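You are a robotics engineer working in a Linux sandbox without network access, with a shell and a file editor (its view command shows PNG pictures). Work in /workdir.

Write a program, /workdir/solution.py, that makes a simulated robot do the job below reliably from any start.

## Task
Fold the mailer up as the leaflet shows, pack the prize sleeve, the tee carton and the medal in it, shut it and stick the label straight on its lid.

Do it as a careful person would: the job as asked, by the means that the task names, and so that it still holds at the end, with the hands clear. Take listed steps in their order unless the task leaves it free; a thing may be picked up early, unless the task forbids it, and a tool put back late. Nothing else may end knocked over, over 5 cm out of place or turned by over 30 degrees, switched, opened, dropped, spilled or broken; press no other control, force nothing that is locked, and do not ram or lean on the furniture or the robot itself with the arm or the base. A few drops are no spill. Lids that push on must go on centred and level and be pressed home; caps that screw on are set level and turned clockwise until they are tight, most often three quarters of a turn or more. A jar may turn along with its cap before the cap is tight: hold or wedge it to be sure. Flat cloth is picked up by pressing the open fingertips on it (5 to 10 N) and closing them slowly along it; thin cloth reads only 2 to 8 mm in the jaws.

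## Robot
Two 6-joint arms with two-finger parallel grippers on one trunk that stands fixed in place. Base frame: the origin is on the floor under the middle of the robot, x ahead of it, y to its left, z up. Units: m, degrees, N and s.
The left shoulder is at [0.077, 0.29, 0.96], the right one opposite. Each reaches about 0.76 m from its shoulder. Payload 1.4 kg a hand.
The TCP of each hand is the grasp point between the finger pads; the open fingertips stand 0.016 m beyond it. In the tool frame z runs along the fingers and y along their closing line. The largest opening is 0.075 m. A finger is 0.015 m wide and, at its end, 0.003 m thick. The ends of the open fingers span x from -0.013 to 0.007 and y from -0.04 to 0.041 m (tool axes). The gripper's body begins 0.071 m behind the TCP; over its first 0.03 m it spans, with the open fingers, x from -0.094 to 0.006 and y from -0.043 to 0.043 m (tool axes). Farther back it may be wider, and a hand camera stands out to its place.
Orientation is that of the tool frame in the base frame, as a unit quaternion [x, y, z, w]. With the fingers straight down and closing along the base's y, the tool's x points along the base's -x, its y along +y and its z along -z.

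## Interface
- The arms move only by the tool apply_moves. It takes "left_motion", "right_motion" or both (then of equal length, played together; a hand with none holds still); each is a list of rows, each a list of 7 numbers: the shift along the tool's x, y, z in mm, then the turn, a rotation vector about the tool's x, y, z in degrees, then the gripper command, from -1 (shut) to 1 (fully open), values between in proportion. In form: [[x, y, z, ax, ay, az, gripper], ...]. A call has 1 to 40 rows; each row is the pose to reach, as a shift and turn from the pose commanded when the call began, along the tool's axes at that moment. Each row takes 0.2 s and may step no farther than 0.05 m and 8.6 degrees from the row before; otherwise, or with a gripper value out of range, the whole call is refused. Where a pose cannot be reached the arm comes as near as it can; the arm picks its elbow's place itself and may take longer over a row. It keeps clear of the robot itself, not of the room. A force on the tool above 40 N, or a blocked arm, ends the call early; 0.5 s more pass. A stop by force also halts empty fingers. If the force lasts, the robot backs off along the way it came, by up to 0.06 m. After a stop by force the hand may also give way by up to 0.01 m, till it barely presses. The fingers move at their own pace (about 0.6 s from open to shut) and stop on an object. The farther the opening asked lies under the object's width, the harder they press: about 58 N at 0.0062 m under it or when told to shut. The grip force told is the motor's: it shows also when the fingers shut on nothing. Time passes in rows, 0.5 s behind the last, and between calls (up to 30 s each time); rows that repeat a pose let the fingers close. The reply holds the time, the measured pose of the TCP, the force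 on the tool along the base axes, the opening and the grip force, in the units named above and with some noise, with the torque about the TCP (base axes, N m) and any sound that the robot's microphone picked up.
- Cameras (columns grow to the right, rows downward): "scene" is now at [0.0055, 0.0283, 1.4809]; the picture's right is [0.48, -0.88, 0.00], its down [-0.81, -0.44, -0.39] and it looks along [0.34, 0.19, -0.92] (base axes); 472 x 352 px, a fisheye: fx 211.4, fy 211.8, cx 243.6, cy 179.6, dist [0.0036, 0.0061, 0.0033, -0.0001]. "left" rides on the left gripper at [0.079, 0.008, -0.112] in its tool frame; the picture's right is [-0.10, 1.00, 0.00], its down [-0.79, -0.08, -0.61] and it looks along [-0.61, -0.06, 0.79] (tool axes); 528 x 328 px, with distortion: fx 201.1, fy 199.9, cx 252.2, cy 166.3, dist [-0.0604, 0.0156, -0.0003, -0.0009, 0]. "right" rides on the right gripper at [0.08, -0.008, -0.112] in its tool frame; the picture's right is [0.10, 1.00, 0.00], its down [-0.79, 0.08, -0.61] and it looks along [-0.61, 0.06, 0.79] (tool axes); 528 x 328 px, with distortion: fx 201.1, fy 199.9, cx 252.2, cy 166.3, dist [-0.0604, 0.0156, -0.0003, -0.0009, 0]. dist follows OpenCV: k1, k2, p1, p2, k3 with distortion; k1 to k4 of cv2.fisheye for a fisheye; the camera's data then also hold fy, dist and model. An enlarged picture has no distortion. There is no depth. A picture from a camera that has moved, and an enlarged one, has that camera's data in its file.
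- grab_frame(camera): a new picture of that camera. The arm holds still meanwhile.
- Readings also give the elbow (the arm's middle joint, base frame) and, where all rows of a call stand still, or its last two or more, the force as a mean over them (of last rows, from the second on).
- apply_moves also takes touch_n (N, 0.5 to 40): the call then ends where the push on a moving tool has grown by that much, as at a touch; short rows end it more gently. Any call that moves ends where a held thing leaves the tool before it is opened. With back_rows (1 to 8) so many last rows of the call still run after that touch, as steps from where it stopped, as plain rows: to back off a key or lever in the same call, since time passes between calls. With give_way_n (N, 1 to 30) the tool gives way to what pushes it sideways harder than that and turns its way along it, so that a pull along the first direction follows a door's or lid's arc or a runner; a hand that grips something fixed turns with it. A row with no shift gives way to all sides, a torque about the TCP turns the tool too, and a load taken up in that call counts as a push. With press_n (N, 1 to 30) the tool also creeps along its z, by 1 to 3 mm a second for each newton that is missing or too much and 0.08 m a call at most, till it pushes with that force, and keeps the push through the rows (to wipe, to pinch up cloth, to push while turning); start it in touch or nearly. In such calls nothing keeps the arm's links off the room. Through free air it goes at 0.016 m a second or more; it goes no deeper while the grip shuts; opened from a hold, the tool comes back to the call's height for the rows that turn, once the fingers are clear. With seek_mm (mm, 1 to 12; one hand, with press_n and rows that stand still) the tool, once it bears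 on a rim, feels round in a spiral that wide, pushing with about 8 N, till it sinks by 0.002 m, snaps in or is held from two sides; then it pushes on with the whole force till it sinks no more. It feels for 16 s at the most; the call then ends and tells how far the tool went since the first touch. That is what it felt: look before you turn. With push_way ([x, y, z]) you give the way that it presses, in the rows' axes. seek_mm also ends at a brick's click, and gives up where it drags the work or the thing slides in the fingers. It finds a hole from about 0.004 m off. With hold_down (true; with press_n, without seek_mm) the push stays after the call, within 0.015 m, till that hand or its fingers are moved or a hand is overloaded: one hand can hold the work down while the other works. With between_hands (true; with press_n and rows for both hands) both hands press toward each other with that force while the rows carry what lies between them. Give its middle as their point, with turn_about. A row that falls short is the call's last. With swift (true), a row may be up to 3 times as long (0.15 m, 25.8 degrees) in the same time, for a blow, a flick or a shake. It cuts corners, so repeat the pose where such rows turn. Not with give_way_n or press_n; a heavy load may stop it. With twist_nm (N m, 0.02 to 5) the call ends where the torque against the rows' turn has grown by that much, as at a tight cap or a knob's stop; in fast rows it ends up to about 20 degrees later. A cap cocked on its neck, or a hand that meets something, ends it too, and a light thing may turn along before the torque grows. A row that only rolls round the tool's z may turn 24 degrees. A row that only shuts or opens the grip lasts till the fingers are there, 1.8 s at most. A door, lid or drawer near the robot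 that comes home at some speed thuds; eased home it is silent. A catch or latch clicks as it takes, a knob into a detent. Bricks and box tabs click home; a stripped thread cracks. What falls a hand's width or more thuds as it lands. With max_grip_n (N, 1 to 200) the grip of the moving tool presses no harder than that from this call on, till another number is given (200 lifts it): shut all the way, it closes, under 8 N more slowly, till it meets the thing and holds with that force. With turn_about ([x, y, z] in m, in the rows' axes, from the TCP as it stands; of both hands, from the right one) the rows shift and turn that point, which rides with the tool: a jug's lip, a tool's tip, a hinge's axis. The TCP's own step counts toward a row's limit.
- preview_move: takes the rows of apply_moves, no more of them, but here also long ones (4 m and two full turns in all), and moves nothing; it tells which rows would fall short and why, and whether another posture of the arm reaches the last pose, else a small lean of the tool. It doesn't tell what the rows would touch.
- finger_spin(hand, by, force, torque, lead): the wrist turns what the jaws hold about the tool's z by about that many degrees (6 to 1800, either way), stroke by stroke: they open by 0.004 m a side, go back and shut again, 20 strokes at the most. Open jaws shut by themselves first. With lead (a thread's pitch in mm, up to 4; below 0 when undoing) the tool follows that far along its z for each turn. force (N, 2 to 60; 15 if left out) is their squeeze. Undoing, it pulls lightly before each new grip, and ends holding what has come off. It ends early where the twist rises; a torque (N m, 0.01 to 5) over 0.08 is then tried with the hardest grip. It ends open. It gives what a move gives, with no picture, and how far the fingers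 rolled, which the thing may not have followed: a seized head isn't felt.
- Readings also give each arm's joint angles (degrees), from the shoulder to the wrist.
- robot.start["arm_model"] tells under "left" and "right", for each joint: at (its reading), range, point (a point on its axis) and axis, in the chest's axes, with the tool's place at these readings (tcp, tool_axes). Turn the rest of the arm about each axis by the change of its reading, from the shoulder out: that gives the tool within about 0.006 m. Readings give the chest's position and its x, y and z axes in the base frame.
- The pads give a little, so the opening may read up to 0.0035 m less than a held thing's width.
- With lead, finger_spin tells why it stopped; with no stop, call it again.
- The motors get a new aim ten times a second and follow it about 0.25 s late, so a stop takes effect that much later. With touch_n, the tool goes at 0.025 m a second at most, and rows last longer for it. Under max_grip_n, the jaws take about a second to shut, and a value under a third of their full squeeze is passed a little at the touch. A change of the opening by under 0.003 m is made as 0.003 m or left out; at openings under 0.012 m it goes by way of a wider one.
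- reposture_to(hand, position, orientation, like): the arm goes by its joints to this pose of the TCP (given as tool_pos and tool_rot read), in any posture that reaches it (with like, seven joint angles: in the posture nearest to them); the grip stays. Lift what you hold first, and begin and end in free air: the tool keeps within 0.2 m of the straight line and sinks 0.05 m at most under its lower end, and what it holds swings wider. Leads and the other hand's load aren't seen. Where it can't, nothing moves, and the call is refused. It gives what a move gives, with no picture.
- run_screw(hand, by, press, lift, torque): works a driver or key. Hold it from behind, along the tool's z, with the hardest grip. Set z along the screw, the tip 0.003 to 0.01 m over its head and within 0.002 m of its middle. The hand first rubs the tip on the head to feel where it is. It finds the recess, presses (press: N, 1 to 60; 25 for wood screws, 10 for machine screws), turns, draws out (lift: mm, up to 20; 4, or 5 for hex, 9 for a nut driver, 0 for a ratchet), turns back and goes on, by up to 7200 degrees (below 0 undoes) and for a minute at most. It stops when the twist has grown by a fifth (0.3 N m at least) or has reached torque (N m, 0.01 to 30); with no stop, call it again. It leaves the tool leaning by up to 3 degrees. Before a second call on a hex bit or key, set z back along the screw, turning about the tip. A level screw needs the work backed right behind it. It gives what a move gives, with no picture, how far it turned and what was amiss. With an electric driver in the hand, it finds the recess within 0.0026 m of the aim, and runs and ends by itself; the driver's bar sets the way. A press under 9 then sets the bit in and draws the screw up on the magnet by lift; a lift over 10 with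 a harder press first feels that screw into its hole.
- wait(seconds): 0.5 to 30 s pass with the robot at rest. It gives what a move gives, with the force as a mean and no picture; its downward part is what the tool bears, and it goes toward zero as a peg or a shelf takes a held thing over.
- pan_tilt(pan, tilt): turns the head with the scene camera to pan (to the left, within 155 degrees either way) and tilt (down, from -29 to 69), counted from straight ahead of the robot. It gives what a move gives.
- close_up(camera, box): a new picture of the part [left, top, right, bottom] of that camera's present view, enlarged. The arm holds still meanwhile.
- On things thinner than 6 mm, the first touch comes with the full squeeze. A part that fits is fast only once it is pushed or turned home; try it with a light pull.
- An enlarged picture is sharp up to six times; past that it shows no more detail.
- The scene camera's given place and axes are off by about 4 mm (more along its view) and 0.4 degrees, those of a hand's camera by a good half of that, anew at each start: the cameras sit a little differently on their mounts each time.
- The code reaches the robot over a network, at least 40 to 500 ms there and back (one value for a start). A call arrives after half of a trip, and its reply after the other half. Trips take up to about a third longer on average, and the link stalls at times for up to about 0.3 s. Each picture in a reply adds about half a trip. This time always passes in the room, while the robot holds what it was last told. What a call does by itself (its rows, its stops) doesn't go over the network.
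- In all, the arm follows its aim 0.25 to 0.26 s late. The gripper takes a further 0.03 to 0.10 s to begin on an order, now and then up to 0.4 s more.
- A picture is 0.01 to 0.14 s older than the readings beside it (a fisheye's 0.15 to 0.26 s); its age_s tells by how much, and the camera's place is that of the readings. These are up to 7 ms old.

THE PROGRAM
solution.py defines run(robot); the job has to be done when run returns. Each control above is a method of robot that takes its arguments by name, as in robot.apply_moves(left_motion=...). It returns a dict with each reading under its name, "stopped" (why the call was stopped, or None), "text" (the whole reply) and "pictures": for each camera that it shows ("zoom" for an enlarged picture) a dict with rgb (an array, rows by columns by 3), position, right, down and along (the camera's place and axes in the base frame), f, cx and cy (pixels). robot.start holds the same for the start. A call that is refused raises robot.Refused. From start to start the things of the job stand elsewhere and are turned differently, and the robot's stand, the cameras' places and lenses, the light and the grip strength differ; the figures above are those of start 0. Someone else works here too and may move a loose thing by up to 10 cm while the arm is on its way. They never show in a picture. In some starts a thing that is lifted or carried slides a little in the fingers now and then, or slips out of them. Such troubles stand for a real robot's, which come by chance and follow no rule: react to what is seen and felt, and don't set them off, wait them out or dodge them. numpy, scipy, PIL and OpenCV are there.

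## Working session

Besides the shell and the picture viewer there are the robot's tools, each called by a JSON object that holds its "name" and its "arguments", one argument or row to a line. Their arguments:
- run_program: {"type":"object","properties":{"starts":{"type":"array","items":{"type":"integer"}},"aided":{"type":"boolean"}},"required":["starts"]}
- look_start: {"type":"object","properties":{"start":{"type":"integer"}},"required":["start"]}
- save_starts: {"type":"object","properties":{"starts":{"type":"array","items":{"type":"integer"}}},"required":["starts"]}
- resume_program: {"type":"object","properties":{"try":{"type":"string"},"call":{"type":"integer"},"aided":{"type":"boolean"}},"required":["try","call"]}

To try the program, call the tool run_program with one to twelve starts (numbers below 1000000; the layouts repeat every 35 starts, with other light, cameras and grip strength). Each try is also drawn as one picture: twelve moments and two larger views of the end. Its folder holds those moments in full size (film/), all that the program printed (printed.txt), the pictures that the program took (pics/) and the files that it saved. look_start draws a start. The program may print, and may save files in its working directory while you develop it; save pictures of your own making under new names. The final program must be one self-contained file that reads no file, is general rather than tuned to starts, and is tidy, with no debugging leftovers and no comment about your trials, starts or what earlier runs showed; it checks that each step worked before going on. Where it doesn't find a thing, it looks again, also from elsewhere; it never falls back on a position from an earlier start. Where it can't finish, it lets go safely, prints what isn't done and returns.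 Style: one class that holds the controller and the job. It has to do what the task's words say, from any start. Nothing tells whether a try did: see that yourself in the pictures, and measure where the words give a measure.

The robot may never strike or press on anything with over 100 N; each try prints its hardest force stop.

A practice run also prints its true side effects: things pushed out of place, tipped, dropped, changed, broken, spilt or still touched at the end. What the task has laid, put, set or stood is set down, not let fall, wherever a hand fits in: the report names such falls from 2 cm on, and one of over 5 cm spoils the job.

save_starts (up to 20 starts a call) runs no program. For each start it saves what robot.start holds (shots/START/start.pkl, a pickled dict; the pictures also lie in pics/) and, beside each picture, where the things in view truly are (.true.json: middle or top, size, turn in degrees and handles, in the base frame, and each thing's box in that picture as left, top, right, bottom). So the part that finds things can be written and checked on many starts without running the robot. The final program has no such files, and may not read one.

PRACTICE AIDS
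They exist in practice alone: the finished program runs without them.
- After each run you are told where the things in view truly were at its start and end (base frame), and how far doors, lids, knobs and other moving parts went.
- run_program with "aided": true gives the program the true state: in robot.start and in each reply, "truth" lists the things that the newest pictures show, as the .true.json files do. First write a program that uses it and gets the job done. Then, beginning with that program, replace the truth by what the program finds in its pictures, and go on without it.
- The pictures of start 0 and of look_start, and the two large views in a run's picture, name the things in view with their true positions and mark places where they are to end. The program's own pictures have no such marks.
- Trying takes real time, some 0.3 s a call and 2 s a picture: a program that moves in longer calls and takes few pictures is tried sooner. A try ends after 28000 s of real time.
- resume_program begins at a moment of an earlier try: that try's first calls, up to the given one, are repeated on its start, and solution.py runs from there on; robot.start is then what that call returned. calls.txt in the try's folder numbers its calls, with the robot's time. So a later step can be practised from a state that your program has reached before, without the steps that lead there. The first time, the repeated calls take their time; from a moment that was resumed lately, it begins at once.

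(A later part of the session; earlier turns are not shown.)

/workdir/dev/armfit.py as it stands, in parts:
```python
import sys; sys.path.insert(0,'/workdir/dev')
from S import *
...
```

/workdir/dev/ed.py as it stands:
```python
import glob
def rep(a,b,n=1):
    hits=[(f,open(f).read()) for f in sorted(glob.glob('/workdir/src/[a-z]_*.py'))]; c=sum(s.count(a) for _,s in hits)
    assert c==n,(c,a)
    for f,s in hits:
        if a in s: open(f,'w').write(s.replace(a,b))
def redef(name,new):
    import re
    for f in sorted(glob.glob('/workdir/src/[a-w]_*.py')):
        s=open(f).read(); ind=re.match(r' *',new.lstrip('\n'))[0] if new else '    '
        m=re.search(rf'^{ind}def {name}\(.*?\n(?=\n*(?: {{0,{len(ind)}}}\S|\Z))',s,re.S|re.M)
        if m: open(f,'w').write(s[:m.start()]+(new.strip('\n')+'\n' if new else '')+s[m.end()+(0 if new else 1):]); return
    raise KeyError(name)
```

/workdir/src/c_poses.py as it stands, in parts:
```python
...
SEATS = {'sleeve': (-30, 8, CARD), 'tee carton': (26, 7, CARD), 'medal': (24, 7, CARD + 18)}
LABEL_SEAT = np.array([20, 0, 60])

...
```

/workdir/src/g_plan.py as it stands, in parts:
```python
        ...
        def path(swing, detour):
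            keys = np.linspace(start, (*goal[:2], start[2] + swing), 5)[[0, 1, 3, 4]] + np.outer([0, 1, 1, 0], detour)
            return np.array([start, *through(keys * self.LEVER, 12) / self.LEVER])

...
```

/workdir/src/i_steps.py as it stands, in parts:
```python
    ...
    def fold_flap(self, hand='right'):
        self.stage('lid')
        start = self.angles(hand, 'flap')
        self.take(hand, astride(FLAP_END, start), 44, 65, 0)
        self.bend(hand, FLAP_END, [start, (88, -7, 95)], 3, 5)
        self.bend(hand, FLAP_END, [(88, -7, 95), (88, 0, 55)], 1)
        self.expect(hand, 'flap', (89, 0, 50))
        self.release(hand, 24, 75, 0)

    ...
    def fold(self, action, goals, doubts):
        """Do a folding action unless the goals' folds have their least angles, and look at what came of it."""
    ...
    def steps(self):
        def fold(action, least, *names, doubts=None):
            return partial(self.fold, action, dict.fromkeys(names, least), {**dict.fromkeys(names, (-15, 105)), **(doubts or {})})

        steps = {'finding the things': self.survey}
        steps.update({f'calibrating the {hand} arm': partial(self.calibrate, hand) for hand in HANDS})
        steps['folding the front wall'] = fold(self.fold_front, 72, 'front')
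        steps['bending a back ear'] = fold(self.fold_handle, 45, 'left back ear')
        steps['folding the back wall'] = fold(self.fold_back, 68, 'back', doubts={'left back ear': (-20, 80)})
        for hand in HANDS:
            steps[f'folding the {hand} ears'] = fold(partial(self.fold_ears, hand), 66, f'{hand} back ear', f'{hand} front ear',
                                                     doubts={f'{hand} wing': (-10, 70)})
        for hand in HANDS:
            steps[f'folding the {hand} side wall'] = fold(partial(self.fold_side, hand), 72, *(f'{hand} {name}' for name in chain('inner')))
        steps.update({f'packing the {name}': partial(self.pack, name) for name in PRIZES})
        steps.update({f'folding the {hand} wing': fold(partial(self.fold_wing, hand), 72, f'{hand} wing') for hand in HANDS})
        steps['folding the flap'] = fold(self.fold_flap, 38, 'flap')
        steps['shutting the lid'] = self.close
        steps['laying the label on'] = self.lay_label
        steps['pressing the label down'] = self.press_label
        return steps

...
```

View /tmp/a.png

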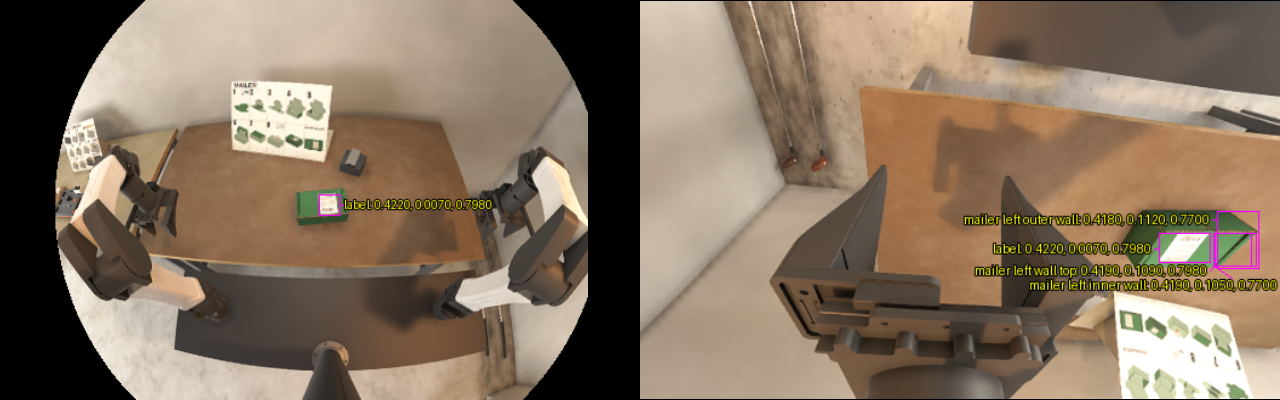

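```bash
cd /workdir; cat > /tmp/e1.py <<'E'
import sys; sys.path.insert(0,'/workdir/dev')
from ed import *
rep("LABEL_SEAT = np.array([20, 0, 60])","LABEL_SEAT = np.array([18, 6, 60])")
rep("[start, (88, -7, 95)], 3, 5)","[start, (88, -7, 100)], 3, 8)")
rep("[(88, -7, 95), (88, 0, 55)]","[(88, -7, 100), (88, 0, 58)]")
rep("fold(self.fold_flap, 38, 'flap')","fold(self.fold_flap, 34, 'flap')")
E
python3 /tmp/e1.py; dev/mk tries=5; cat dev/keep; df -h /workdir | tail -1
```

```text
#!/usr/bin/env python3
# keep RUNGLOB: copies watch/measure/approach pictures (with truth) to data/pics
import sys,glob,pickle,shutil,os
os.makedirs('/workdir/data/pics',exist_ok=True); n=0
for f in sorted(glob.glob(f'/workdir/runs/{sys.argv[1]}/p_*.pkl')):
    d=pickle.load(open(f,'rb')); k=d['stack'].split('>')[-2:]
    if k[-1]=='view' and k[0]!='calibrate' and 'calibrate' not in d['stack']:
        r,c=f.split('/')[-2:]; shutil.copy(f,f"/workdir/data/pics/{k[0]}_{r.replace('start','')}_{c[2:]}"); n+=1
print(n)
/dev/vda        252G  3.3G   78G   5% /
```

{"name": "run_program", "arguments": {
  "starts": [35,38,56,63,52,68,45,61],
  "aided": true
}}

```text
start 35: the program ran to its end; ended at 1007 s after 411 calls; force stops 2, the hardest at 40 N; side effects: none; picture: runs/084_start35/film.png
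truly, at the start (base frame, m): mailer middle [0.488, -0.029, 0.741], turned 128.0 degrees; prize sleeve middle [0.713, 0.239, 0.761], turned 170.0 degrees; mailer inside top [0.485, -0.032, 0.743], turned 128.0 degrees; tee carton middle [0.38, 0.276, 0.749], turned 98.0 degrees; medal middle [0.486, -0.264, 0.749], turned 179.0 degrees; label middle [0.644, -0.265, 0.804], turned -62.0 degrees; mailer right inner wall middle [0.38, 0.108, 0.741], turned to -0.0 degrees (shut 90.0, open 0.0); mailer right back ear middle [0.366, 0.003, 0.741], turned to 0.0 degrees (shut 90.0, open 0.0); mailer right wall top middle [0.399, 0.083, 0.741], turned to -0.0 degrees (shut 90.0, open 0.0); mailer right lid wing middle [0.31, -0.052, 0.741], turned to 0.0 degrees (shut 90.0, open 0.0); mailer right outer wall middle [0.419, 0.058, 0.741], turned to -0.0 degrees (shut 90.0, open 0.0); mailer right front ear middle [0.485, 0.097, 0.741], turned to -0.0 degrees (shut 90.0, open 0.0); mailer back wall middle [0.427, -0.078, 0.741], turned to -0.0 degrees (shut 90.0, open 0.0); mailer lid middle [0.368, -0.125, 0.741], turned to -0.0 degrees (shut 90.0, open 0.0); mailer tuck flap middle [0.311, -0.169, 0.741], turned to -0.0 degrees (shut 90.0, open 0.0); mailer front wall middle [0.549, 0.019, 0.741], turned to 0.0 degrees (shut 90.0, open 0.0)
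truly, at the end (base frame, m): mailer middle [0.441, -0.009, 0.741], turned -85.0 degrees; prize sleeve middle [0.62, 0.351, 0.761], turned 150.0 degrees; mailer inside top [0.445, -0.008, 0.743], turned -85.0 degrees; tee carton middle [0.335, 0.415, 0.749], turned 150.0 degrees; medal middle [0.474, -0.364, 0.749], turned 180.0 degrees; label middle [0.644, -0.265, 0.804], turned -62.0 degrees; mailer right inner wall middle [0.456, -0.183, 0.742], turned to 0.1 degrees (shut 90.0, open 0.0); mailer left wall top middle [0.431, 0.109, 0.79], turned to 33.8 degrees (shut 90.0, open 0.0); mailer right wall top middle [0.453, -0.152, 0.742], turned to -0.1 degrees (shut 90.0, open 0.0)
truly, parts that move: mailer right inner wall turns from 90 (shut) to 0 (open) degrees: -0 at the start, -0 to 1.1 on the way, 0.1 at the end; mailer right back ear turns from 90 (shut) to 0 (open) degrees: 0 at the start, -1.3 to 137.8 on the way, 80 at the end; mailer right wall top turns from 90 (shut) to 0 (open) degrees: -0 at the start, -0.2 to 0.7 on the way, -0.1 at the end; mailer right lid wing turns from 90 (shut) to 0 (open) degrees: 0 at the start, 0 to 1.2 on the way, 1.1 at the end; mailer right outer wall turns from 90 (shut) to 0 (open) degrees: -0 at the start, -1.3 to 2.3 on the way, 0 at the end; mailer right front ear turns from 90 (shut) to 0 (open) degrees: -0 at the start, -22.8 to 144.2 on the way, 84.6 at the end; mailer back wall turns from 90 (shut) to 0 (open) degrees: -0 at the start, -0 to 137.9 on the way, 80.5 at the end; mailer lid turns from 90 (shut) to 0 (open) degrees: -0 at the start, -3.2 to 4.3 on the way, -0.5 at the end
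retry 350 folding the left side wall : a move was cut short (stopped in row 11 (left hand): the force on the tool passe
retry 366 folding the left side wall : a move was cut short (stopped in row 11 (left hand): the force on the tool passe
retry 405 folding the left side wall : the left outer and left top and left inner fold did not stay
retry 411 folding the left side wall : the mailer was moved
Gave up folding the left side wall: the mailer was moved. Not done: folding the left side wall, folding the right side wall, packing the sleeve, packing the tee carton, packing the medal, folding the left wing, folding the right wing, folding the flap, shutting the lid, laying the label on, pressing the label down.

start 38: the program ran to its end; ended at 1090 s after 438 calls; force stops 1, the hardest at 40 N; side effects: none; picture: runs/084_start38/film.png
truly, at the start (base frame, m): mailer middle [0.353, -0.045, 0.741], turned -68.0 degrees; prize sleeve middle [0.523, 0.247, 0.761], turned -86.0 degrees; mailer inside top [0.357, -0.043, 0.743], turned -68.0 degrees; tee carton middle [0.343, 0.263, 0.749], turned 36.0 degrees; medal middle [0.25, -0.315, 0.749], turned -64.0 degrees; label middle [0.401, -0.306, 0.804], turned -83.0 degrees; mailer right front ear middle [0.321, -0.167, 0.741], turned to -0.0 degrees (shut 90.0, open 0.0); mailer left inner wall middle [0.287, 0.117, 0.741], turned to -0.0 degrees (shut 90.0, open 0.0); mailer left wall top middle [0.299, 0.088, 0.741], turned to -0.0 degrees (shut 90.0, open 0.0); mailer left outer wall middle [0.311, 0.059, 0.741], turned to -0.0 degrees (shut 90.0, open 0.0); mailer left front ear middle [0.244, 0.02, 0.741], turned to -0.0 degrees (shut 90.0, open 0.0); mailer front wall middle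 [0.282, -0.074, 0.741], turned to 0.0 degrees (shut 90.0, open 0.0); mailer right outer wall middle [0.395, -0.148, 0.741], turned to -0.0 degrees (shut 90.0, open 0.0); mailer right wall top middle [0.407, -0.178, 0.741], turned to -0.0 degrees (shut 90.0, open 0.0); mailer right inner wall middle [0.419, -0.207, 0.741], turned to -0.0 degrees (shut 90.0, open 0.0); mailer left back ear middle [0.385, 0.078, 0.741], turned to 0.0 degrees (shut 90.0, open 0.0)
truly, at the end (base frame, m): mailer middle [0.4, 0.113, 0.741], turned -88.0 degrees; prize sleeve middle [0.607, 0.363, 0.761], turned -29.0 degrees; mailer inside top [0.404, 0.113, 0.743], turned -88.0 degrees; tee carton middle [0.344, 0.441, 0.749], turned 30.0 degrees; medal middle [0.349, -0.441, 0.749], turned -30.0 degrees; label middle [0.401, -0.306, 0.804], turned -83.0 degrees; label block middle [0.429, -0.303, 0.772], turned -83.0 degrees; mailer left lid wing middle [0.447, 0.207, 0.846], turned to -2.4 degrees (shut 90.0, open 0.0); mailer left wall top middle [0.397, 0.193, 0.799], turned to 80.1 degrees (shut 90.0, open 0.0); mailer left front ear middle [0.369, 0.192, 0.769], turned to 89.4 degrees (shut 90.0, open 0.0); mailer left outer wall middle [0.397, 0.196, 0.77], turned to 89.6 degrees (shut 90.0, open 0.0); mailer left inner wall middle [0.397, 0.189, 0.772], turned to 99.0 degrees (shut 90.0, open 0.0); mailer left back ear middle [0.425, 0.194, 0.769], turned to 89.4 degrees (shut 90.0, open 0.0); mailer tuck flap middle [0.451, 0.115, 0.918], turned to 0.8 degrees (shut 90.0, open 0.0); mailer front wall middle [0.351, 0.111, 0.77], turned to 89.9 degrees (shut 90.0, open 0.0); mailer lid middle [0.45, 0.114, 0.846], turned to -0.8 degrees (shut 90.0, open 0.0)
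truly, parts that move: mailer right front ear turns from 90 (shut) to 0 (open) degrees: -0 at the start, -22.7 to 144.9 on the way, 86.2 at the end; mailer left inner wall turns from 90 (shut) to 0 (open) degrees: -0 at the start, -0 to 103.1 on the way, 99 at the end; mailer left wall top turns from 90 (shut) to 0 (open) degrees: -0 at the start, -0.3 to 95.2 on the way, 80.1 at the end; mailer left outer wall turns from 90 (shut) to 0 (open) degrees: -0 at the start, -2.5 to 90.5 on the way, 89.6 at the end; mailer left front ear turns from 90 (shut) to 0 (open) degrees: -0 at the start, -22.7 to 145.6 on the way, 89.4 at the end; mailer front wall turns from 90 (shut) to 0 (open) degrees: 0 at the start, -0.1 to 146.3 on the way, 89.9 at the end; mailer right outer wall turns from 90 (shut) to 0 (open) degrees: -0 at the start, -0.7 to 90.5 on the way, 81.1 at the end; mailer right wall top turns from 90 (shut) to 0 (open) degrees: -0 at the start, -16.6 to 70 on the way, 11.5 at the end
retry 113 folding the front wall : a move was cut short (stopped in row 8 (left hand): the force on the tool passed
retry 370 folding the right side wall : a move was cut short (stopped in row 9 (left hand): the arm was blocked (arm nea
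retry 394 folding the right side wall : a move was cut short (stopped in row 9 (left hand): the arm was blocked (arm nea
retry 418 folding the right side wall : the right outer and right top fold did not stay
retry 438 folding the right side wall : the inner wall did not roll into the box
halt at 9

start 56: the program ran to its end; ended at 913 s after 393 calls; force stops 4, the hardest at 40 N; side effects: none; picture: runs/084_start56/film.png
truly, at the start (base frame, m): mailer middle [0.458, -0.062, 0.741], turned -129.0 degrees; prize sleeve middle [0.539, 0.241, 0.761], turned -96.0 degrees; mailer inside top [0.461, -0.065, 0.743], turned -129.0 degrees; tee carton middle [0.639, 0.233, 0.749], turned 119.0 degrees; medal middle [0.442, -0.421, 0.749], turned 148.0 degrees; label middle [0.638, -0.351, 0.804], turned -92.0 degrees; mailer right inner wall middle [0.348, -0.198, 0.741], turned to -0.0 degrees (shut 90.0, open 0.0); mailer right front ear middle [0.335, -0.093, 0.741], turned to -0.0 degrees (shut 90.0, open 0.0); mailer right wall top middle [0.368, -0.174, 0.741], turned to -0.0 degrees (shut 90.0, open 0.0); mailer right outer wall middle [0.388, -0.149, 0.741], turned to -0.0 degrees (shut 90.0, open 0.0); mailer right back ear middle [0.454, -0.189, 0.741], turned to 0.0 degrees (shut 90.0, open 0.0); mailer front wall middle [0.398, -0.014, 0.741], turned to 0.0 degrees (shut 90.0, open 0.0); mailer back wall middle [0.518, -0.111, 0.741], turned to -0.0 degrees (shut 90.0, open 0.0); mailer right lid wing middle [0.519, -0.23, 0.741], turned to 0.0 degrees (shut 90.0, open 0.0); mailer left front ear middle [0.462, 0.064, 0.741], turned to -0.0 degrees (shut 90.0, open 0.0); mailer lid middle [0.577, -0.158, 0.741], turned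 to -0.0 degrees (shut 90.0, open 0.0)
truly, at the end (base frame, m): mailer middle [0.446, 0.032, 0.741], turned -87.0 degrees; prize sleeve middle [0.57, 0.412, 0.761], turned -29.0 degrees; mailer inside top [0.45, 0.032, 0.743], turned -87.0 degrees; tee carton middle [0.462, 0.444, 0.749], turned 150.0 degrees; medal middle [0.442, -0.421, 0.749], turned 148.0 degrees; label middle [0.638, -0.351, 0.804], turned -92.0 degrees; mailer left wall top middle [0.439, 0.151, 0.79], turned to 34.2 degrees (shut 90.0, open 0.0); mailer left inner wall middle [0.44, 0.124, 0.8], turned to 79.4 degrees (shut 90.0, open 0.0); mailer left outer wall middle [0.44, 0.133, 0.764], turned to 51.6 degrees (shut 90.0, open 0.0); mailer left front ear middle [0.411, 0.112, 0.77], turned to 84.8 degrees (shut 90.0, open 0.0)
truly, parts that move: mailer right inner wall turns from 90 (shut) to 0 (open) degrees: -0 at the start, -0 to 0.9 on the way, 0.1 at the end; mailer right front ear turns from 90 (shut) to 0 (open) degrees: -0 at the start, -25.4 to 143.6 on the way, 84.2 at the end; mailer right wall top turns from 90 (shut) to 0 (open) degrees: -0 at the start, -0.2 to 0.6 on the way, 0.2 at the end; mailer right outer wall turns from 90 (shut) to 0 (open) degrees: -0 at the start, -1.9 to 2.3 on the way, 0.4 at the end; mailer right back ear turns from 90 (shut) to 0 (open) degrees: 0 at the start, -1.4 to 137.6 on the way, 80.8 at the end; mailer front wall turns from 90 (shut) to 0 (open) degrees: 0 at the start, 0 to 147.2 on the way, 85.7 at the end; mailer back wall turns from 90 (shut) to 0 (open) degrees: -0 at the start, -0.1 to 136.8 on the way, 80.4 at the end; mailer right lid wing turns from 90 (shut) to 0 (open) degrees: 0 at the start, 0 to 124 on the way, 69.9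 at the end
retry 138 folding the front wall : a move was cut short (out of reach)
retry 300 folding the left side wall : a move was cut short (stopped in row 11 (left hand): the force on the tool passe
retry 327 folding the left side wall : a move was cut short (stopped in row 11 (left hand): the force on the tool passe
retry 366 folding the left side wall : a move was cut short (stopped in row 2 (left hand): the force on the tool passed
retry 393 folding the left side wall : a move was cut short (stopped in row 11 (left hand): the force on the tool passe
halt at 8

start 63: the program ran to its end; ended at 804 s after 335 calls; force stops 1, the hardest at 40 N; side effects: none; picture: runs/084_start63/film.png
truly, at the start (base frame, m): mailer middle [0.448, 0.033, 0.741], turned -75.0 degrees; prize sleeve middle [0.767, 0.338, 0.761], turned 171.0 degrees; mailer inside top [0.452, 0.034, 0.743], turned -75.0 degrees; tee carton middle [0.507, 0.377, 0.749], turned -82.0 degrees; medal middle [0.521, -0.267, 0.749], turned 23.0 degrees; label middle [0.566, -0.138, 0.804], turned -104.0 degrees; mailer right front ear middle [0.401, -0.084, 0.741], turned to -0.0 degrees (shut 90.0, open 0.0); mailer front wall middle [0.374, 0.013, 0.741], turned to 0.0 degrees (shut 90.0, open 0.0); mailer right outer wall middle [0.477, -0.075, 0.741], turned to -0.0 degrees (shut 90.0, open 0.0); mailer right wall top middle [0.485, -0.106, 0.741], turned to -0.0 degrees (shut 90.0, open 0.0); mailer right inner wall middle [0.493, -0.136, 0.741], turned to -0.0 degrees (shut 90.0, open 0.0); mailer left front ear middle [0.349, 0.111, 0.741], turned to -0.0 degrees (shut 90.0, open 0.0); mailer right back ear middle [0.548, -0.046, 0.741], turned to 0.0 degrees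 (shut 90.0, open 0.0); mailer back wall middle [0.523, 0.053, 0.741], turned to -0.0 degrees (shut 90.0, open 0.0); mailer left outer wall middle [0.42, 0.141, 0.741], turned to -0.0 degrees (shut 90.0, open 0.0); label block middle [0.593, -0.144, 0.772], turned -104.0 degrees
truly, at the end (base frame, m): mailer middle [0.418, -0.062, 0.741], turned -90.0 degrees; prize sleeve middle [0.616, 0.438, 0.761], turned -180.0 degrees; mailer inside top [0.422, -0.063, 0.743], turned -90.0 degrees; tee carton middle [0.474, 0.476, 0.749], turned -30.0 degrees; medal middle [0.521, -0.267, 0.749], turned 23.0 degrees; label middle [0.566, -0.138, 0.804], turned -104.0 degrees; mailer right inner wall middle [0.416, -0.237, 0.743], turned to 0.5 degrees (shut 90.0, open 0.0); mailer right wall top middle [0.416, -0.206, 0.742], turned to 0.6 degrees (shut 90.0, open 0.0); mailer right front ear middle [0.387, -0.144, 0.77], turned to 84.8 degrees (shut 90.0, open 0.0); mailer right outer wall middle [0.417, -0.174, 0.742], turned to 0.5 degrees (shut 90.0, open 0.0); mailer right lid wing middle [0.486, -0.156, 0.844], turned to 0.7 degrees (shut 90.0, open 0.0); mailer right back ear middle [0.451, -0.146, 0.772], turned to 80.3 degrees (shut 90.0, open 0.0)
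truly, parts that move: mailer right front ear turns from 90 (shut) to 0 (open) degrees: -0 at the start, -25.1 to 144.4 on the way, 84.8 at the end; mailer front wall turns from 90 (shut) to 0 (open) degrees: 0 at the start, 0 to 147.1 on the way, 85.6 at the end; mailer right outer wall turns from 90 (shut) to 0 (open) degrees: -0 at the start, -3.1 to 0.7 on the way, 0.5 at the end; mailer right wall top turns from 90 (shut) to 0 (open) degrees: -0 at the start, -0.2 to 0.8 on the way, 0.6 at the end; mailer right inner wall turns from 90 (shut) to 0 (open) degrees: -0 at the start, -0 to 1.5 on the way, 0.5 at the end; mailer left front ear turns from 90 (shut) to 0 (open) degrees: -0 at the start, -25.1 to 144.9 on the way, 85.5 at the end; mailer right back ear turns from 90 (shut) to 0 (open) degrees: 0 at the start, -1.3 to 137.1 on the way, 80.3 at the end; mailer back wall turns from 90 (shut) to 0 (open) degrees: -0 at the start, -0 to 138.7 on the way, 82.3 at the end
retry 79 folding the front wall : the sleeve was moved
retry 179 folding the back wall : the left hand holds 4.8 mm instead of 2.7 mm
retry 209 folding the left ears : the mailer was moved
retry 296 folding the left side wall : a move was cut short (stopped in row 11 (left hand): the force on the tool passe
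retry 335 folding the left side wall : the left outer and left top and left inner fold did not stay
halt at 8

start 52: the program ran to its end; ended at 1338 s after 549 calls; force stops 1, the hardest at 40 N; side effects: none; picture: runs/084_start52/film.png
truly, at the start (base frame, m): mailer middle [0.467, 0.063, 0.741], turned 16.0 degrees; prize sleeve middle [0.584, 0.356, 0.761], turned 58.0 degrees; mailer inside top [0.466, 0.067, 0.743], turned 16.0 degrees; tee carton middle [0.414, 0.441, 0.749], turned -123.0 degrees; medal middle [0.408, -0.268, 0.749], turned 116.0 degrees; label middle [0.508, -0.14, 0.804], turned -90.0 degrees; mailer left lid wing middle [0.335, 0.184, 0.741], turned to 0.0 degrees (shut 90.0, open 0.0); mailer lid middle [0.424, 0.21, 0.741], turned to -0.0 degrees (shut 90.0, open 0.0); mailer left back ear middle [0.349, 0.108, 0.741], turned to 0.0 degrees (shut 90.0, open 0.0); mailer tuck flap middle [0.404, 0.28, 0.741], turned to -0.0 degrees (shut 90.0, open 0.0); mailer back wall middle [0.445, 0.138, 0.741], turned to -0.0 degrees (shut 90.0, open 0.0); mailer left outer wall middle [0.359, 0.032, 0.741], turned to -0.0 degrees (shut 90.0, open 0.0); mailer right lid wing middle [0.513, 0.236, 0.741], turned to 0.0 degrees (shut 90.0, open 0.0); mailer left wall top middle [0.329, 0.023, 0.741], turned to -0.0 degrees (shut 90.0, open 0.0); mailer left inner wall middle [0.299, 0.014, 0.741], turned to -0.0 degrees (shut 90.0, open 0.0); mailer right back ear middle [0.543, 0.164, 0.741], turned to 0.0 degrees (shut 90.0, open 0.0)
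truly, at the end (base frame, m): mailer middle [0.408, -0.015, 0.741], turned -94.0 degrees; label middle [0.413, -0.03, 0.798], turned -94.0 degrees; mailer right wall top middle [0.403, -0.095, 0.798], turned to 94.7 degrees (shut 90.0, open 0.0); mailer right front ear middle [0.375, -0.093, 0.769], turned to 89.4 degrees (shut 90.0, open 0.0)
truly, parts that move: mailer left lid wing turns from 90 (shut) to 0 (open) degrees: 0 at the start, -6.5 to 145.2 on the way, 88.9 at the end; mailer lid turns from 90 (shut) to 0 (open) degrees: -0 at the start, -4.6 to 91.5 on the way, 91.5 at the end; mailer left back ear turns from 90 (shut) to 0 (open) degrees: 0 at the start, -5.3 to 138 on the way, 89.4 at the end; mailer tuck flap turns from 90 (shut) to 0 (open) degrees: -0 at the start, -11.2 to 128.3 on the way, 88.1 at the end; mailer back wall turns from 90 (shut) to 0 (open) degrees: -0 at the start, -0 to 139.3 on the way, 91.3 at the end; mailer left outer wall turns from 90 (shut) to 0 (open) degrees: -0 at the start, -1.8 to 90.5 on the way, 89.5 at the end; mailer right lid wing turns from 90 (shut) to 0 (open) degrees: 0 at the start, -0.8 to 144.5 on the way, 88.9 at the end; mailer left wall top turns from 90 (shut) to 0 (open) degrees: -0 at the start, -0.2 to 98.1 on the way, 94.7 at the end
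retry 79 folding the front wall : the left hand holds 0.0 mm instead of 39 mm
retry 205 folding the back wall : the left hand holds 4.6 mm instead of 2.7 mm
retry 243 folding the left ears : the mailer was moved
retry 367 folding the right side wall : a move was cut short (stopped in row 10 (right hand): the force on the tool pass
The mailer is folded, packed, shut and labelled.

start 68: the program ran to its end; ended at 1202 s after 522 calls; force stops 1, the hardest at 44 N; side effects: none; picture: runs/084_start68/film.png
truly, at the start (base frame, m): mailer middle [0.386, 0.065, 0.741], turned -110.0 degrees; prize sleeve middle [0.59, 0.218, 0.761], turned -58.0 degrees; mailer inside top [0.39, 0.063, 0.743], turned -110.0 degrees; tee carton middle [0.336, 0.38, 0.749], turned -19.0 degrees; medal middle [0.33, -0.277, 0.749], turned -27.0 degrees; label middle [0.413, -0.256, 0.804], turned -67.0 degrees; mailer left front ear middle [0.349, 0.186, 0.741], turned to -0.0 degrees (shut 90.0, open 0.0); mailer left outer wall middle [0.424, 0.17, 0.741], turned to -0.0 degrees (shut 90.0, open 0.0); mailer left wall top middle [0.435, 0.2, 0.741], turned to -0.0 degrees (shut 90.0, open 0.0); mailer left inner wall middle [0.446, 0.229, 0.741], turned to -0.0 degrees (shut 90.0, open 0.0); mailer front wall middle [0.313, 0.091, 0.741], turned to 0.0 degrees (shut 90.0, open 0.0); mailer right inner wall middle [0.326, -0.1, 0.741], turned to -0.0 degrees (shut 90.0, open 0.0); mailer left back ear middle [0.492, 0.134, 0.741], turned to 0.0 degrees (shut 90.0, open 0.0); mailer right wall top middle [0.337, -0.071, 0.741], turned to -0.0 degrees (shut 90.0, open 0.0); mailer right front ear middle [0.28, -0.004, 0.741], turned to -0.0 degrees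 (shut 90.0, open 0.0); mailer right outer wall middle [0.348, -0.041, 0.741], turned to -0.0 degrees (shut 90.0, open 0.0)
truly, at the end (base frame, m): mailer middle [0.385, 0.052, 0.741], turned -73.0 degrees; label middle [0.391, 0.035, 0.798], turned -73.0 degrees; label block middle [0.438, -0.245, 0.772], turned -66.0 degrees; mailer left wall top middle [0.361, 0.129, 0.798], turned to 94.7 degrees (shut 90.0, open 0.0); mailer left outer wall middle [0.36, 0.132, 0.77], turned to 89.5 degrees (shut 90.0, open 0.0); mailer left front ear middle [0.334, 0.121, 0.769], turned to 89.4 degrees (shut 90.0, open 0.0); mailer left inner wall middle [0.362, 0.125, 0.77], turned to 84.5 degrees (shut 90.0, open 0.0); mailer left lid wing middle [0.364, 0.122, 0.776], turned to 88.9 degrees (shut 90.0, open 0.0)
truly, parts that move: mailer left front ear turns from 90 (shut) to 0 (open) degrees: -0 at the start, -25.4 to 145.9 on the way, 89.4 at the end; mailer left outer wall turns from 90 (shut) to 0 (open) degrees: -0 at the start, -2.1 to 90.5 on the way, 89.5 at the end; mailer left wall top turns from 90 (shut) to 0 (open) degrees: -0 at the start, -0.3 to 98.7 on the way, 94.7 at the end; mailer left inner wall turns from 90 (shut) to 0 (open) degrees: -0 at the start, -0.3 to 102 on the way, 84.5 at the end; mailer front wall turns from 90 (shut) to 0 (open) degrees: 0 at the start, 0 to 147.2 on the way, 89.1 at the end; mailer right inner wall turns from 90 (shut) to 0 (open) degrees: -0 at the start, -0.2 to 102.9 on the way, 86.4 at the end; mailer left back ear turns from 90 (shut) to 0 (open) degrees: 0 at the start, -1.3 to 137.3 on the way, 89.4 at the end; mailer right wall top turns from 90 (shut) to 0 (open) degrees: -0 at the start, -0.4 to 98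 on the way, 92.9 at the end
retry 493 laying the label on : a move was cut short (stopped in row 5 (right hand): the force on the tool passe
The mailer is folded, packed, shut and labelled.

start 45: the program ran to its end; ended at 1287 s after 496 calls; force stops 0; side effects: none; picture: runs/084_start45/film.png
truly, at the start (base frame, m): mailer middle [0.491, 0.071, 0.741], turned 135.0 degrees; prize sleeve middle [0.613, 0.367, 0.761], turned -116.0 degrees; mailer inside top [0.488, 0.068, 0.743], turned 135.0 degrees; tee carton middle [0.44, 0.299, 0.749], turned -179.0 degrees; medal middle [0.506, -0.362, 0.749], turned -42.0 degrees; label middle [0.61, -0.3, 0.804], turned -64.0 degrees; mailer tuck flap middle [0.332, -0.089, 0.741], turned to -0.0 degrees (shut 90.0, open 0.0); mailer right back ear middle [0.365, 0.088, 0.741], turned to 0.0 degrees (shut 90.0, open 0.0); mailer right inner wall middle [0.367, 0.194, 0.741], turned to -0.0 degrees (shut 90.0, open 0.0); mailer right wall top middle [0.389, 0.173, 0.741], turned to -0.0 degrees (shut 90.0, open 0.0); mailer right lid wing middle [0.317, 0.027, 0.741], turned to 0.0 degrees (shut 90.0, open 0.0); mailer right outer wall middle [0.411, 0.15, 0.741], turned to -0.0 degrees (shut 90.0, open 0.0); mailer lid middle [0.383, -0.038, 0.741], turned to -0.0 degrees (shut 90.0, open 0.0); mailer left lid wing middle [0.448, -0.103, 0.741], turned to 0.0 degrees (shut 90.0, open 0.0); mailer back wall middle [0.436, 0.016, 0.741], turned to -0.0 degrees (shut 90.0, open 0.0); mailer right front ear middle [0.472, 0.196, 0.741], turned to -0.0 degrees (shut 90.0, open 0.0)
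truly, at the end (base frame, m): mailer middle [0.412, 0.041, 0.741], turned -82.0 degrees; prize sleeve middle [0.584, 0.476, 0.761], turned -150.0 degrees; mailer inside top [0.416, 0.042, 0.743], turned -82.0 degrees; tee carton middle [0.438, 0.435, 0.749], turned 180.0 degrees; medal middle [0.506, -0.362, 0.749], turned -42.0 degrees; label middle [0.61, -0.3, 0.804], turned -64.0 degrees; mailer left lid wing middle [0.453, 0.14, 0.846], turned to -7.5 degrees (shut 90.0, open 0.0); mailer left wall top middle [0.401, 0.121, 0.799], turned to 83.2 degrees (shut 90.0, open 0.0); mailer left front ear middle [0.373, 0.117, 0.769], turned to 89.4 degrees (shut 90.0, open 0.0); mailer left outer wall middle [0.401, 0.124, 0.77], turned to 89.5 degrees (shut 90.0, open 0.0); mailer left inner wall middle [0.401, 0.117, 0.772], turned to 96.0 degrees (shut 90.0, open 0.0); mailer right inner wall middle [0.429, -0.092, 0.816], turned to 16.8 degrees (shut 90.0, open 0.0)
truly, parts that move: mailer tuck flap turns from 90 (shut) to 0 (open) degrees: -0 at the start, -0 to -0 on the way, -0 at the end; mailer right back ear turns from 90 (shut) to 0 (open) degrees: 0 at the start, -1.3 to 137.4 on the way, 90.4 at the end; mailer right inner wall turns from 90 (shut) to 0 (open) degrees: -0 at the start, -0.2 to 38.8 on the way, 16.8 at the end; mailer right wall top turns from 90 (shut) to 0 (open) degrees: -0 at the start, -0.8 to 5.2 on the way, 1.4 at the end; mailer right lid wing turns from 90 (shut) to 0 (open) degrees: 0 at the start, 0 to 123.6 on the way, 73.2 at the end; mailer right outer wall turns from 90 (shut) to 0 (open) degrees: -0 at the start, -4 to 90.5 on the way, 90.5 at the end; mailer lid turns from 90 (shut) to 0 (open) degrees: -0 at the start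, -4.9 to 0.2 on the way, -0.7 at the end; mailer left lid wing turns from 90 (shut) to 0 (open) degrees: 0 at the start, -14.9 to 0.1 on the way, -7.5 at the end
retry 178 folding the front wall : a move was cut short (out of reach)
retry 442 folding the right side wall : the inner wall did not roll into the box
retry 460 folding the right side wall : the inner wall did not roll into the box
retry 478 folding the right side wall : the inner wall did not roll into the box
retry 496 folding the right side wall : the inner wall did not roll into the box
halt at 9

start 61: the program ran to its end; ended at 942 s after 402 calls; force stops 1, the hardest at 40 N; side effects: none; picture: runs/084_start61/film.png
truly, at the start (base frame, m): mailer middle [0.493, 0.099, 0.741], turned 55.0 degrees; prize sleeve middle [0.476, 0.328, 0.761], turned -128.0 degrees; mailer inside top [0.489, 0.102, 0.743], turned 55.0 degrees; tee carton middle [0.322, 0.353, 0.749], turned -156.0 degrees; medal middle [0.46, -0.233, 0.749], turned 72.0 degrees; label middle [0.595, -0.072, 0.804], turned -79.0 degrees; mailer lid middle [0.367, 0.188, 0.741], turned to -0.0 degrees (shut 90.0, open 0.0); mailer right lid wing middle [0.421, 0.264, 0.741], turned to 0.0 degrees (shut 90.0, open 0.0); mailer tuck flap middle [0.309, 0.23, 0.741], turned to -0.0 degrees (shut 90.0, open 0.0); mailer left inner wall middle [0.391, -0.043, 0.741], turned to -0.0 degrees (shut 90.0, open 0.0); mailer left wall top middle [0.409, -0.018, 0.741], turned to -0.0 degrees (shut 90.0, open 0.0); mailer back wall middle [0.429, 0.144, 0.741], turned to -0.0 degrees (shut 90.0, open 0.0); mailer right back ear middle [0.489, 0.226, 0.741], turned to 0.0 degrees (shut 90.0, open 0.0); mailer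 left outer wall middle [0.428, 0.008, 0.741], turned to -0.0 degrees (shut 90.0, open 0.0); mailer left lid wing middle [0.314, 0.113, 0.741], turned to 0.0 degrees (shut 90.0, open 0.0); mailer left back ear middle [0.372, 0.061, 0.741], turned to 0.0 degrees (shut 90.0, open 0.0)
truly, at the end (base frame, m): mailer middle [0.444, -0.012, 0.741], turned -89.0 degrees; prize sleeve middle [0.562, 0.462, 0.761], turned -150.0 degrees; mailer inside top [0.448, -0.012, 0.743], turned -89.0 degrees; tee carton middle [0.341, 0.483, 0.749], turned -151.0 degrees; medal middle [0.452, -0.337, 0.749], turned 60.0 degrees; label middle [0.595, -0.072, 0.804], turned -79.0 degrees; mailer right inner wall middle [0.447, -0.187, 0.742], turned to 0.1 degrees (shut 90.0, open 0.0); mailer right wall top middle [0.446, -0.156, 0.742], turned to 0.1 degrees (shut 90.0, open 0.0); mailer left wall top middle [0.443, 0.107, 0.789], turned to 34.2 degrees (shut 90.0, open 0.0)
truly, parts that move: mailer lid turns from 90 (shut) to 0 (open) degrees: -0 at the start, -3.2 to 2.3 on the way, -0.8 at the end; mailer right lid wing turns from 90 (shut) to 0 (open) degrees: 0 at the start, 0 to 0.7 on the way, 0.7 at the end; mailer tuck flap turns from 90 (shut) to 0 (open) degrees: -0 at the start, -0 to -0 on the way, 0 at the end; mailer left inner wall turns from 90 (shut) to 0 (open) degrees: -0 at the start, -0.1 to 133.4 on the way, 75.3 at the end; mailer left wall top turns from 90 (shut) to 0 (open) degrees: -0 at the start, -0.4 to 61.5 on the way, 34.2 at the end; mailer back wall turns from 90 (shut) to 0 (open) degrees: -0 at the start, -0.1 to 138.1 on the way, 80.9 at the end; mailer right back ear turns from 90 (shut) to 0 (open) degrees: 0 at the start, -1.3 to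 137.6 on the way, 77.4 at the end; mailer left outer wall turns from 90 (shut) to 0 (open) degrees: -0 at the start, -3.7 to 90.5 on the way, 90.5 at the end
retry 210 bending a back ear : a move was cut short (stopped in row 11 (left hand): the force on the tool passe
retry 238 folding the back wall : the left hand holds 4.6 mm instead of 2.7 mm
retry 268 folding the left ears : the mailer was moved
retry 375 folding the left side wall : the left outer and left top fold did not stay
retry 402 folding the left side wall : the inner wall did not roll into the box
halt at 8
```

```bash
cd /workdir; grep '  !' runs/084_*/log.txt | grep -v "sound\|click\|left the tool" | sed 's/runs.084_start//; s/.log.txt//; s/(the readings are.*//; s/the force on the tool passed its limit/FORCE/; s/out of reach, approached as far as the arm can//' | cut -c1-210
```

```text
35:[345 854s]   ! fold_side>lift>move stopped in row 11 (left hand): FORCE at 40 N 
35:[361 889s]   ! fold_side>lift>move stopped in row 11 (left hand): FORCE at 40 N 
38:[108 226s]   ! fold_front>lift>pinch>move stopped in row 8 (left hand): FORCE at 40 N 
38:[365 912s]   ! fold_side>release>draw_off stopped in row 9 (left hand): the arm was blocked (arm near the other arm); the commanded pose is now the measured one
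38:[388 971s]   ! fold_side>release>draw_off stopped in row 9 (left hand): the arm was blocked (arm near the other arm); the commanded pose is now the measured one
38:[389 972s]   ! let_go>release>draw_off left hand : row 4 (row 4: the arm would meet the other arm; short by 0.003 m and 0.0 degrees)
38:[413 1026s]   ! fold_side>release>draw_off left hand : row 9 (row 9: the arm would meet the other arm; short by 0.006 m and 0.0 degrees)
45:[172 425s]   ! fold_front>lift>approach>travel left hand : row 21 (row 21: the arm would meet the other arm; short by 0.028 m and 0.0 degrees)
45:[173 427s]   ! let_go>release>draw_off left hand : row 4 (row 4: the arm would meet the other arm; short by 0.026 m and 1.0 degrees)
45:[203 508s]   ! fold_front>lift>approach>travel left hand : row 24 (row 24: the arm would meet the other arm; short by 0.01 m and 0.0 degrees)
45:[205 510s]   ! fold_front>lift>approach>travel>move left hand : row 1 (row 1: the arm would meet the other arm; short by 0.016 m and 0.0 degrees)
45:[206 512s]   ! fold_front>lift>approach>travel>move left hand : row 1 (row 1: the arm would meet the other arm; short by 0.015 m and 0.0 degrees)
45:[208 513s]   ! fold_front>lift>move left hand : row 1 (row 1: the arm would meet the other arm; short by 0.016 m and 3.0 degrees)
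52:[362 878s]   ! fold_side>lift>move stopped in row 10 (right hand): FORCE at 40 N 
56:[131 271s]   ! fold_front>lift>approach>travel left hand : row 24 (row 24: the arm would meet the other arm; short by 0.007 m and 0.0 degrees)
56:[132 272s]   ! fold_front>lift>approach>travel left hand : row 1 (row 1: the arm would meet the other arm; short by 0.038 m and 0.0 degrees)
56:[133 273s]   ! let_go>release>draw_off left hand : row 4 (row 4: the arm would meet the other arm; short by 0.024 m and 0.0 degrees)
56:[143 300s]   ! fold_front>lift>approach>travel left hand : row 24 (row 24: the arm would meet the other arm; short by 0.011 m and 0.0 degrees)
56:[144 301s]   ! fold_front>lift>approach>travel left hand : row 1 (row 1: the arm would meet the other arm; short by 0.013 m and 1.0 degrees)
56:[295 698s]   ! fold_side>lift>move stopped in row 11 (left hand): FORCE at 40 N 
56:[322 754s]   ! fold_side>lift>move stopped in row 11 (left hand): FORCE at 40 N 
56:[363 848s]   ! fold_side>move stopped in row 2 (left hand): FORCE at 40 N 
56:[388 901s]   ! fold_side>move stopped in row 11 (left hand): FORCE at 40 N 
61:[205 456s]   ! fold_handle>lift>move stopped in row 11 (left hand): FORCE at 40 N 
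63:[117 232s]   ! fold_front>lift>approach>travel left hand : row 22 (row 22: the arm would meet the other arm; short by 0.01 m and 0.0 degrees)
63:[118 233s]   ! fold_front>lift>approach>travel left hand : row 1 (row 1: the arm would meet the other arm; short by 0.009 m and 1.0 degrees)
63:[291 700s]   ! fold_side>lift>move stopped in row 11 (left hand): FORCE at 40 N 
68:[493 1122s]   ! lay_label>move stopped in row 5 (right hand): FORCE at 44 N 
```

```bash
cd /workdir; grep "lift>move" runs/084_*/moves.txt | sed 's/runs.084_start//; s/.moves.txt//; s/fold_//; s/>lift>move//; s/  */ /g' | cut -c1-150; grep -A1 -B1 "^108 " runs/084_start38/moves.txt | sed 's/  */ /g' | cut -c1-200
```

```text
35:166 front l tip [-35.6 -74.9 20.8] lag [-1.4 -6. 1.5] w 40.0 F [-2. -3. 2.] r tip [160.1 -2.5 2.6] lag [-4.8 2. 2.6] w 0.0 F [-2. -0. 13.]
35:225 handle l tip [93.8 77.2 20.3] lag [1.5 3. 1.1] w 39.8 F [-1. 0. 1.] r tip [132.5 0.8 2.8] lag [-1.4 2. 2.8] w 0.0 F [ 0. 0. 14.]
35:345 side l tip [190.1 -9.7 21.2] lag [ 2.7 21.7 1.9] w 40.2 F [-0. -1. 0.] r tip [ 40.6 -50.9 35.8] lag [-0.6 0.2 -1.5] w 2.6 F [0. 0. 0.]
35:361 side l tip [189.8 -12.5 21.1] lag [ 0.1 21.1 1.8] w 39.7 F [ 0. -0. 1.] r tip [ 43.8 -50.6 33.4] lag [-2.6 -2.5 -3.8] w 2.4 F [0. 1. 1.]
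35:377 side l tip [178.4 -10.5 20.4] lag [ 3.2 10. 1.2] w 39.4 F [-1. 4. 4.] r tip [ 48.9 -52.3 30.4] lag [-5.7 -6.4 -6.7] w 2.4 F [ 1. 1. 13.]
38:143 front l tip [-35.7 -78.7 20. ] lag [-4.6 -8.4 0.8] w 39.7 F [-1. -1. 2.] r tip [163.6 -1.8 1.7] lag [0.1 1.5 1.7] w 0.0 F [-2. -1. 15.]
38:182 handle l tip [95.1 76.6 19.6] lag [0.2 3.5 0.4] w 40.0 F [-2. 1. 2.] r tip [134.4 0.5 1.7] lag [0.6 0.9 1.7] w 0.0 F [-1. 1. 13.]
38:291 side l tip [180.3 -10. 19.9] lag [ 4.7 11.4 0.9] w 40.0 F [-1. 3. 3.] r tip [ 42.2 -54.6 34.2] lag [-7.3 -0.9 -3.1] w 2.6 F [ 1. 0. 14.]
38:351 side l tip [ 44.8 -54.4 34.6] lag [-4.2 2.5 -2.6] w 2.6 F [ 0. -1. 13.] r tip [169.1 -15.3 21.3] lag [-0.4 -0.5 2. ] w 40.0 F [-0. -2. 2.]
45:208 front l tip [ -18.3 -116.9 56.2] lag [-38.7 -27.8 38.8] w 40.1 F [-1. 1. 1.] r tip [163.8 -1.2 2. ] lag [-0.5 0.4 2. ] w 0.0 F [ 1. 0. 14.]
45:209 front l tip [-36.2 -78. 19.6] lag [-1.8 -8.8 0.4] w 40.1 F [-1. -2. 1.] r tip [163.8 -1.1 2. ] lag [-0.5 0.5 2. ] w 0.0 F [ 0. 1. 14.]
45:259 handle l tip [92.4 75.5 19.9] lag [1. 1.1 0.6] w 40.1 F [-2. 0. 1.] r tip [131.9 -0.1 2. ] lag [-1.8 2.1 2. ] w 0.0 F [-2. -1. 14.]
45:368 side l tip [173.9 -11.6 19.5] lag [2.4 5.4 0.3] w 39.8 F [-0. 4. 4.] r tip [ 44.7 -53.6 34.8] lag [-2.7 -2.7 -2.4] w 2.6 F [ 1. -1. 13.]
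45:428 side l tip [ 42.8 -55.4 36.5] lag [ 1. 1.7 -0.8] w 2.6 F [ 1. -2. 11.] r tip [170.5 -13.7 20.8] lag [ 1.3 -1.7 1.5] w 40.1 F [ 1. -0. -0.]
52:145 front l tip [-36.3 -74.7 21.3] lag [-0.3 -6.4 1.9] w 40.0 F [-4. -2. 3.] r tip [164.1 -3.2 -2.5] lag [-2.4 -1.4 -2.4] w 0.0 F [-2. -0. 14.]
52:185 handle l tip [105.6 78.3 18.4] lag [-6.8 11.6 -0.6] w 40.1 F [-6. 7. 7.] r tip [133.7 -3.7 -2.2] lag [-3.1 -1.5 -2.1] w 0.0 F [-2. -1. 13.]
52:313 side l tip [176.5 -12. 19.6] lag [3.5 7.4 0.5] w 39.5 F [ 1. 2. -0.] r tip [ 43.1 -50.4 38.5] lag [ 1.5 -2.2 1.3] w 2.4 F [ 0. 0. 13.]
52:362 side l tip [ 42.9 -49.7 35.9] lag [ 0.2 1.7 -1.4] w 2.5 F [ 1. -0. 0.] r tip [197.8 -16.4 19.7] lag [ -4.7 -28.7 0.6] w 40.0 F [-0. 0. -0.]
52:378 side l tip [ 47.2 -51.3 33.9] lag [-0.5 5.6 -3.1] w 2.5 F [ 0. 0. 15.] r tip [172.2 -11.1 19.9] lag [ 3.2 -3.7 0.7] w 39.7 F [-0. -2. 1.]
56:146 front l tip [-38.6 -79.3 20.9] lag [ -1.3 -11.3 1.7] w 39.9 F [-2. -2. 2.] r tip [162.8 -0.3 2.9] lag [-1.8 1.2 2.9] w 0.0 F [-3. -2. 15.]
56:186 handle l tip [93.2 73.3 21.3] lag [-1. -0.3 2. ] w 39.5 F [ 0. -0. 1.] r tip [130.4 -4.6 3.5] lag [-4.8 -0.6 3.6] w 0.0 F [-2. -0. 13.]
56:295 side l tip [190.4 -12.8 19.8] lag [-0.3 21.7 0.7] w 39.9 F [-1. -2. -1.] r tip [ 39. -53.4 37.6] lag [0.1 1.6 0.2] w 2.4 F [-0. 0. 0.]
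56:322 side l tip [180.4 -10.1 20.2] lag [ 3.3 12. 1.1] w 39.9 F [-0. -0. -0.] r tip [ 42.7 -53.3 35.6] lag [ 1.9 -1.3 -1.7] w 2.4 F [1. 0. 0.]
56:338 side l tip [172. -11.4 19.8] lag [3. 3.5 0.6] w 40.3 F [-0. 1. 3.] r tip [ 45.4 -54.6 33.2] lag [ 2.1 -4.6 -3.9] w 2.4 F [-0. -0. 12.]
61:155 front l tip [-37.9 -76.9 21. ] lag [-0.4 -8.9 1.6] w 39.9 F [-1. -3. 2.] r tip [166.1 -3.3 0.8] lag [-1. -2.8 1. ] w 0.0 F [-2. -1. 13.]
61:205 handle l tip [108.1 73. 20.5] lag [-12.3 9.5 1.3] w 39.5 F [ 0. -1. -1.] r tip [136.8 3.4 5.4] lag [3.4 1.5 5.3] w 0.0 F [ 1. -0. 0.]
61:218 handle l tip [96.1 75. 19.7] lag [-2.1 3. 0.4] w 39.5 F [-1. 1. 4.] r tip [135.8 5.9 1.5] lag [4.2 3.7 1.3] w 0.0 F [ 1. 1. 15.]
61:349 side l tip [173.5 -12.8 20.4] lag [1.4 5. 1.2] w 39.5 F [-1. 3. 5.] r tip [ 46. -49.6 35.8] lag [ 2.6 -4.2 -1.4] w 2.4 F [-0. -1. 12.]
63:120 front l tip [-36.2 -78.7 20. ] lag [-2.8 -9.1 0.8] w 39.8 F [-2. -2. 3.] r tip [161.7 0.2 2.4] lag [-1.9 2.6 2.3] w 0.0 F [ 0. 1. 12.]
63:159 handle l tip [100.3 83.6 20.7] lag [ 0.7 12.1 1.6] w 40.3 F [-2. 2. 2.] r tip [133.5 2. 2.6] lag [0.4 3. 2.5] w 0.0 F [-1. 0. 14.]
63:291 side l tip [182.2 -11.5 21.1] lag [ 3.2 13.5 1.7] w 40.0 F [ 0. -0. -0.] r tip [ 40.6 -49.1 36.8] lag [ 0.5 1.4 -0.6] w 2.7 F [-1. 0. 1.]
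63:307 side l tip [172.8 -12.2 20.8] lag [2.6 4.1 1.6] w 40.5 F [-1. 2. 3.] r tip [ 48.2 -51.2 32.6] lag [-3.3 -5.2 -4.5] w 2.5 F [ 1. -0. 13.]
68:140 front l tip [-34.5 -77.3 19.6] lag [-4.2 -6.7 0.4] w 40.4 F [-0. -2. 0.] r tip [165.3 -0.9 2.3] lag [-1.2 -0.9 2.4] w 0.0 F [ 0. 0. 14.]
68:180 handle l tip [92.4 78.1 19.4] lag [3.2 2.5 0.2] w 40.0 F [-2. 1. 4.] r tip [133.5 -1.4 2.3] lag [-2. 0.2 2.3] w 0.0 F [-0. 0. 14.]
68:289 side l tip [173.5 -9.4 19.9] lag [4.8 5.4 0.6] w 39.6 F [-1. 3. 2.] r tip [ 43. -53.8 32.4] lag [-2.4 -6. -4.7] w 2.4 F [-0. 0. 14.]
68:339 side l tip [ 44.8 -52. 34.1] lag [-4.1 0.9 -3.1] w 2.4 F [ 1. -2. 12.] r tip [176.7 -8. 19.2] lag [ 9.3 -4.6 -0.1] w 39.6 F [ 2. -0. 1.]
106 fold_front>lift>pinch>approach>travel l tip [ 30.5 -68.9 66.1] lag [ 6.1 -0.6 -2.6] w 75.1 F [0. 1. 1.] r tip [160.6 -1.7 2.2] lag [-4. 2.3 2.2] w 0.0 F [ 0. 0. 13.]
108 fold_front>lift>pinch>move l tip [ 30.6 -69.1 4. ] lag [ 5.9 -0.7 5. ] w 75.1 F [ 1. -1. 2.] r tip [161.3 6.6 10.9] lag [ 2.6 6.7 10.6] w 0.0 F [2. 1. 0.]
109 let_go>release>draw_off l tip [ 30.7 -68.9 3.8] lag [ 6. -0.5 4.8] w 74.8 F [1. 0. 3.] r tip [170.7 -19.5 73.3] lag [ -3.4 -3.8 -10.2] w 20.0 F [-2. -1. -1.]
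```

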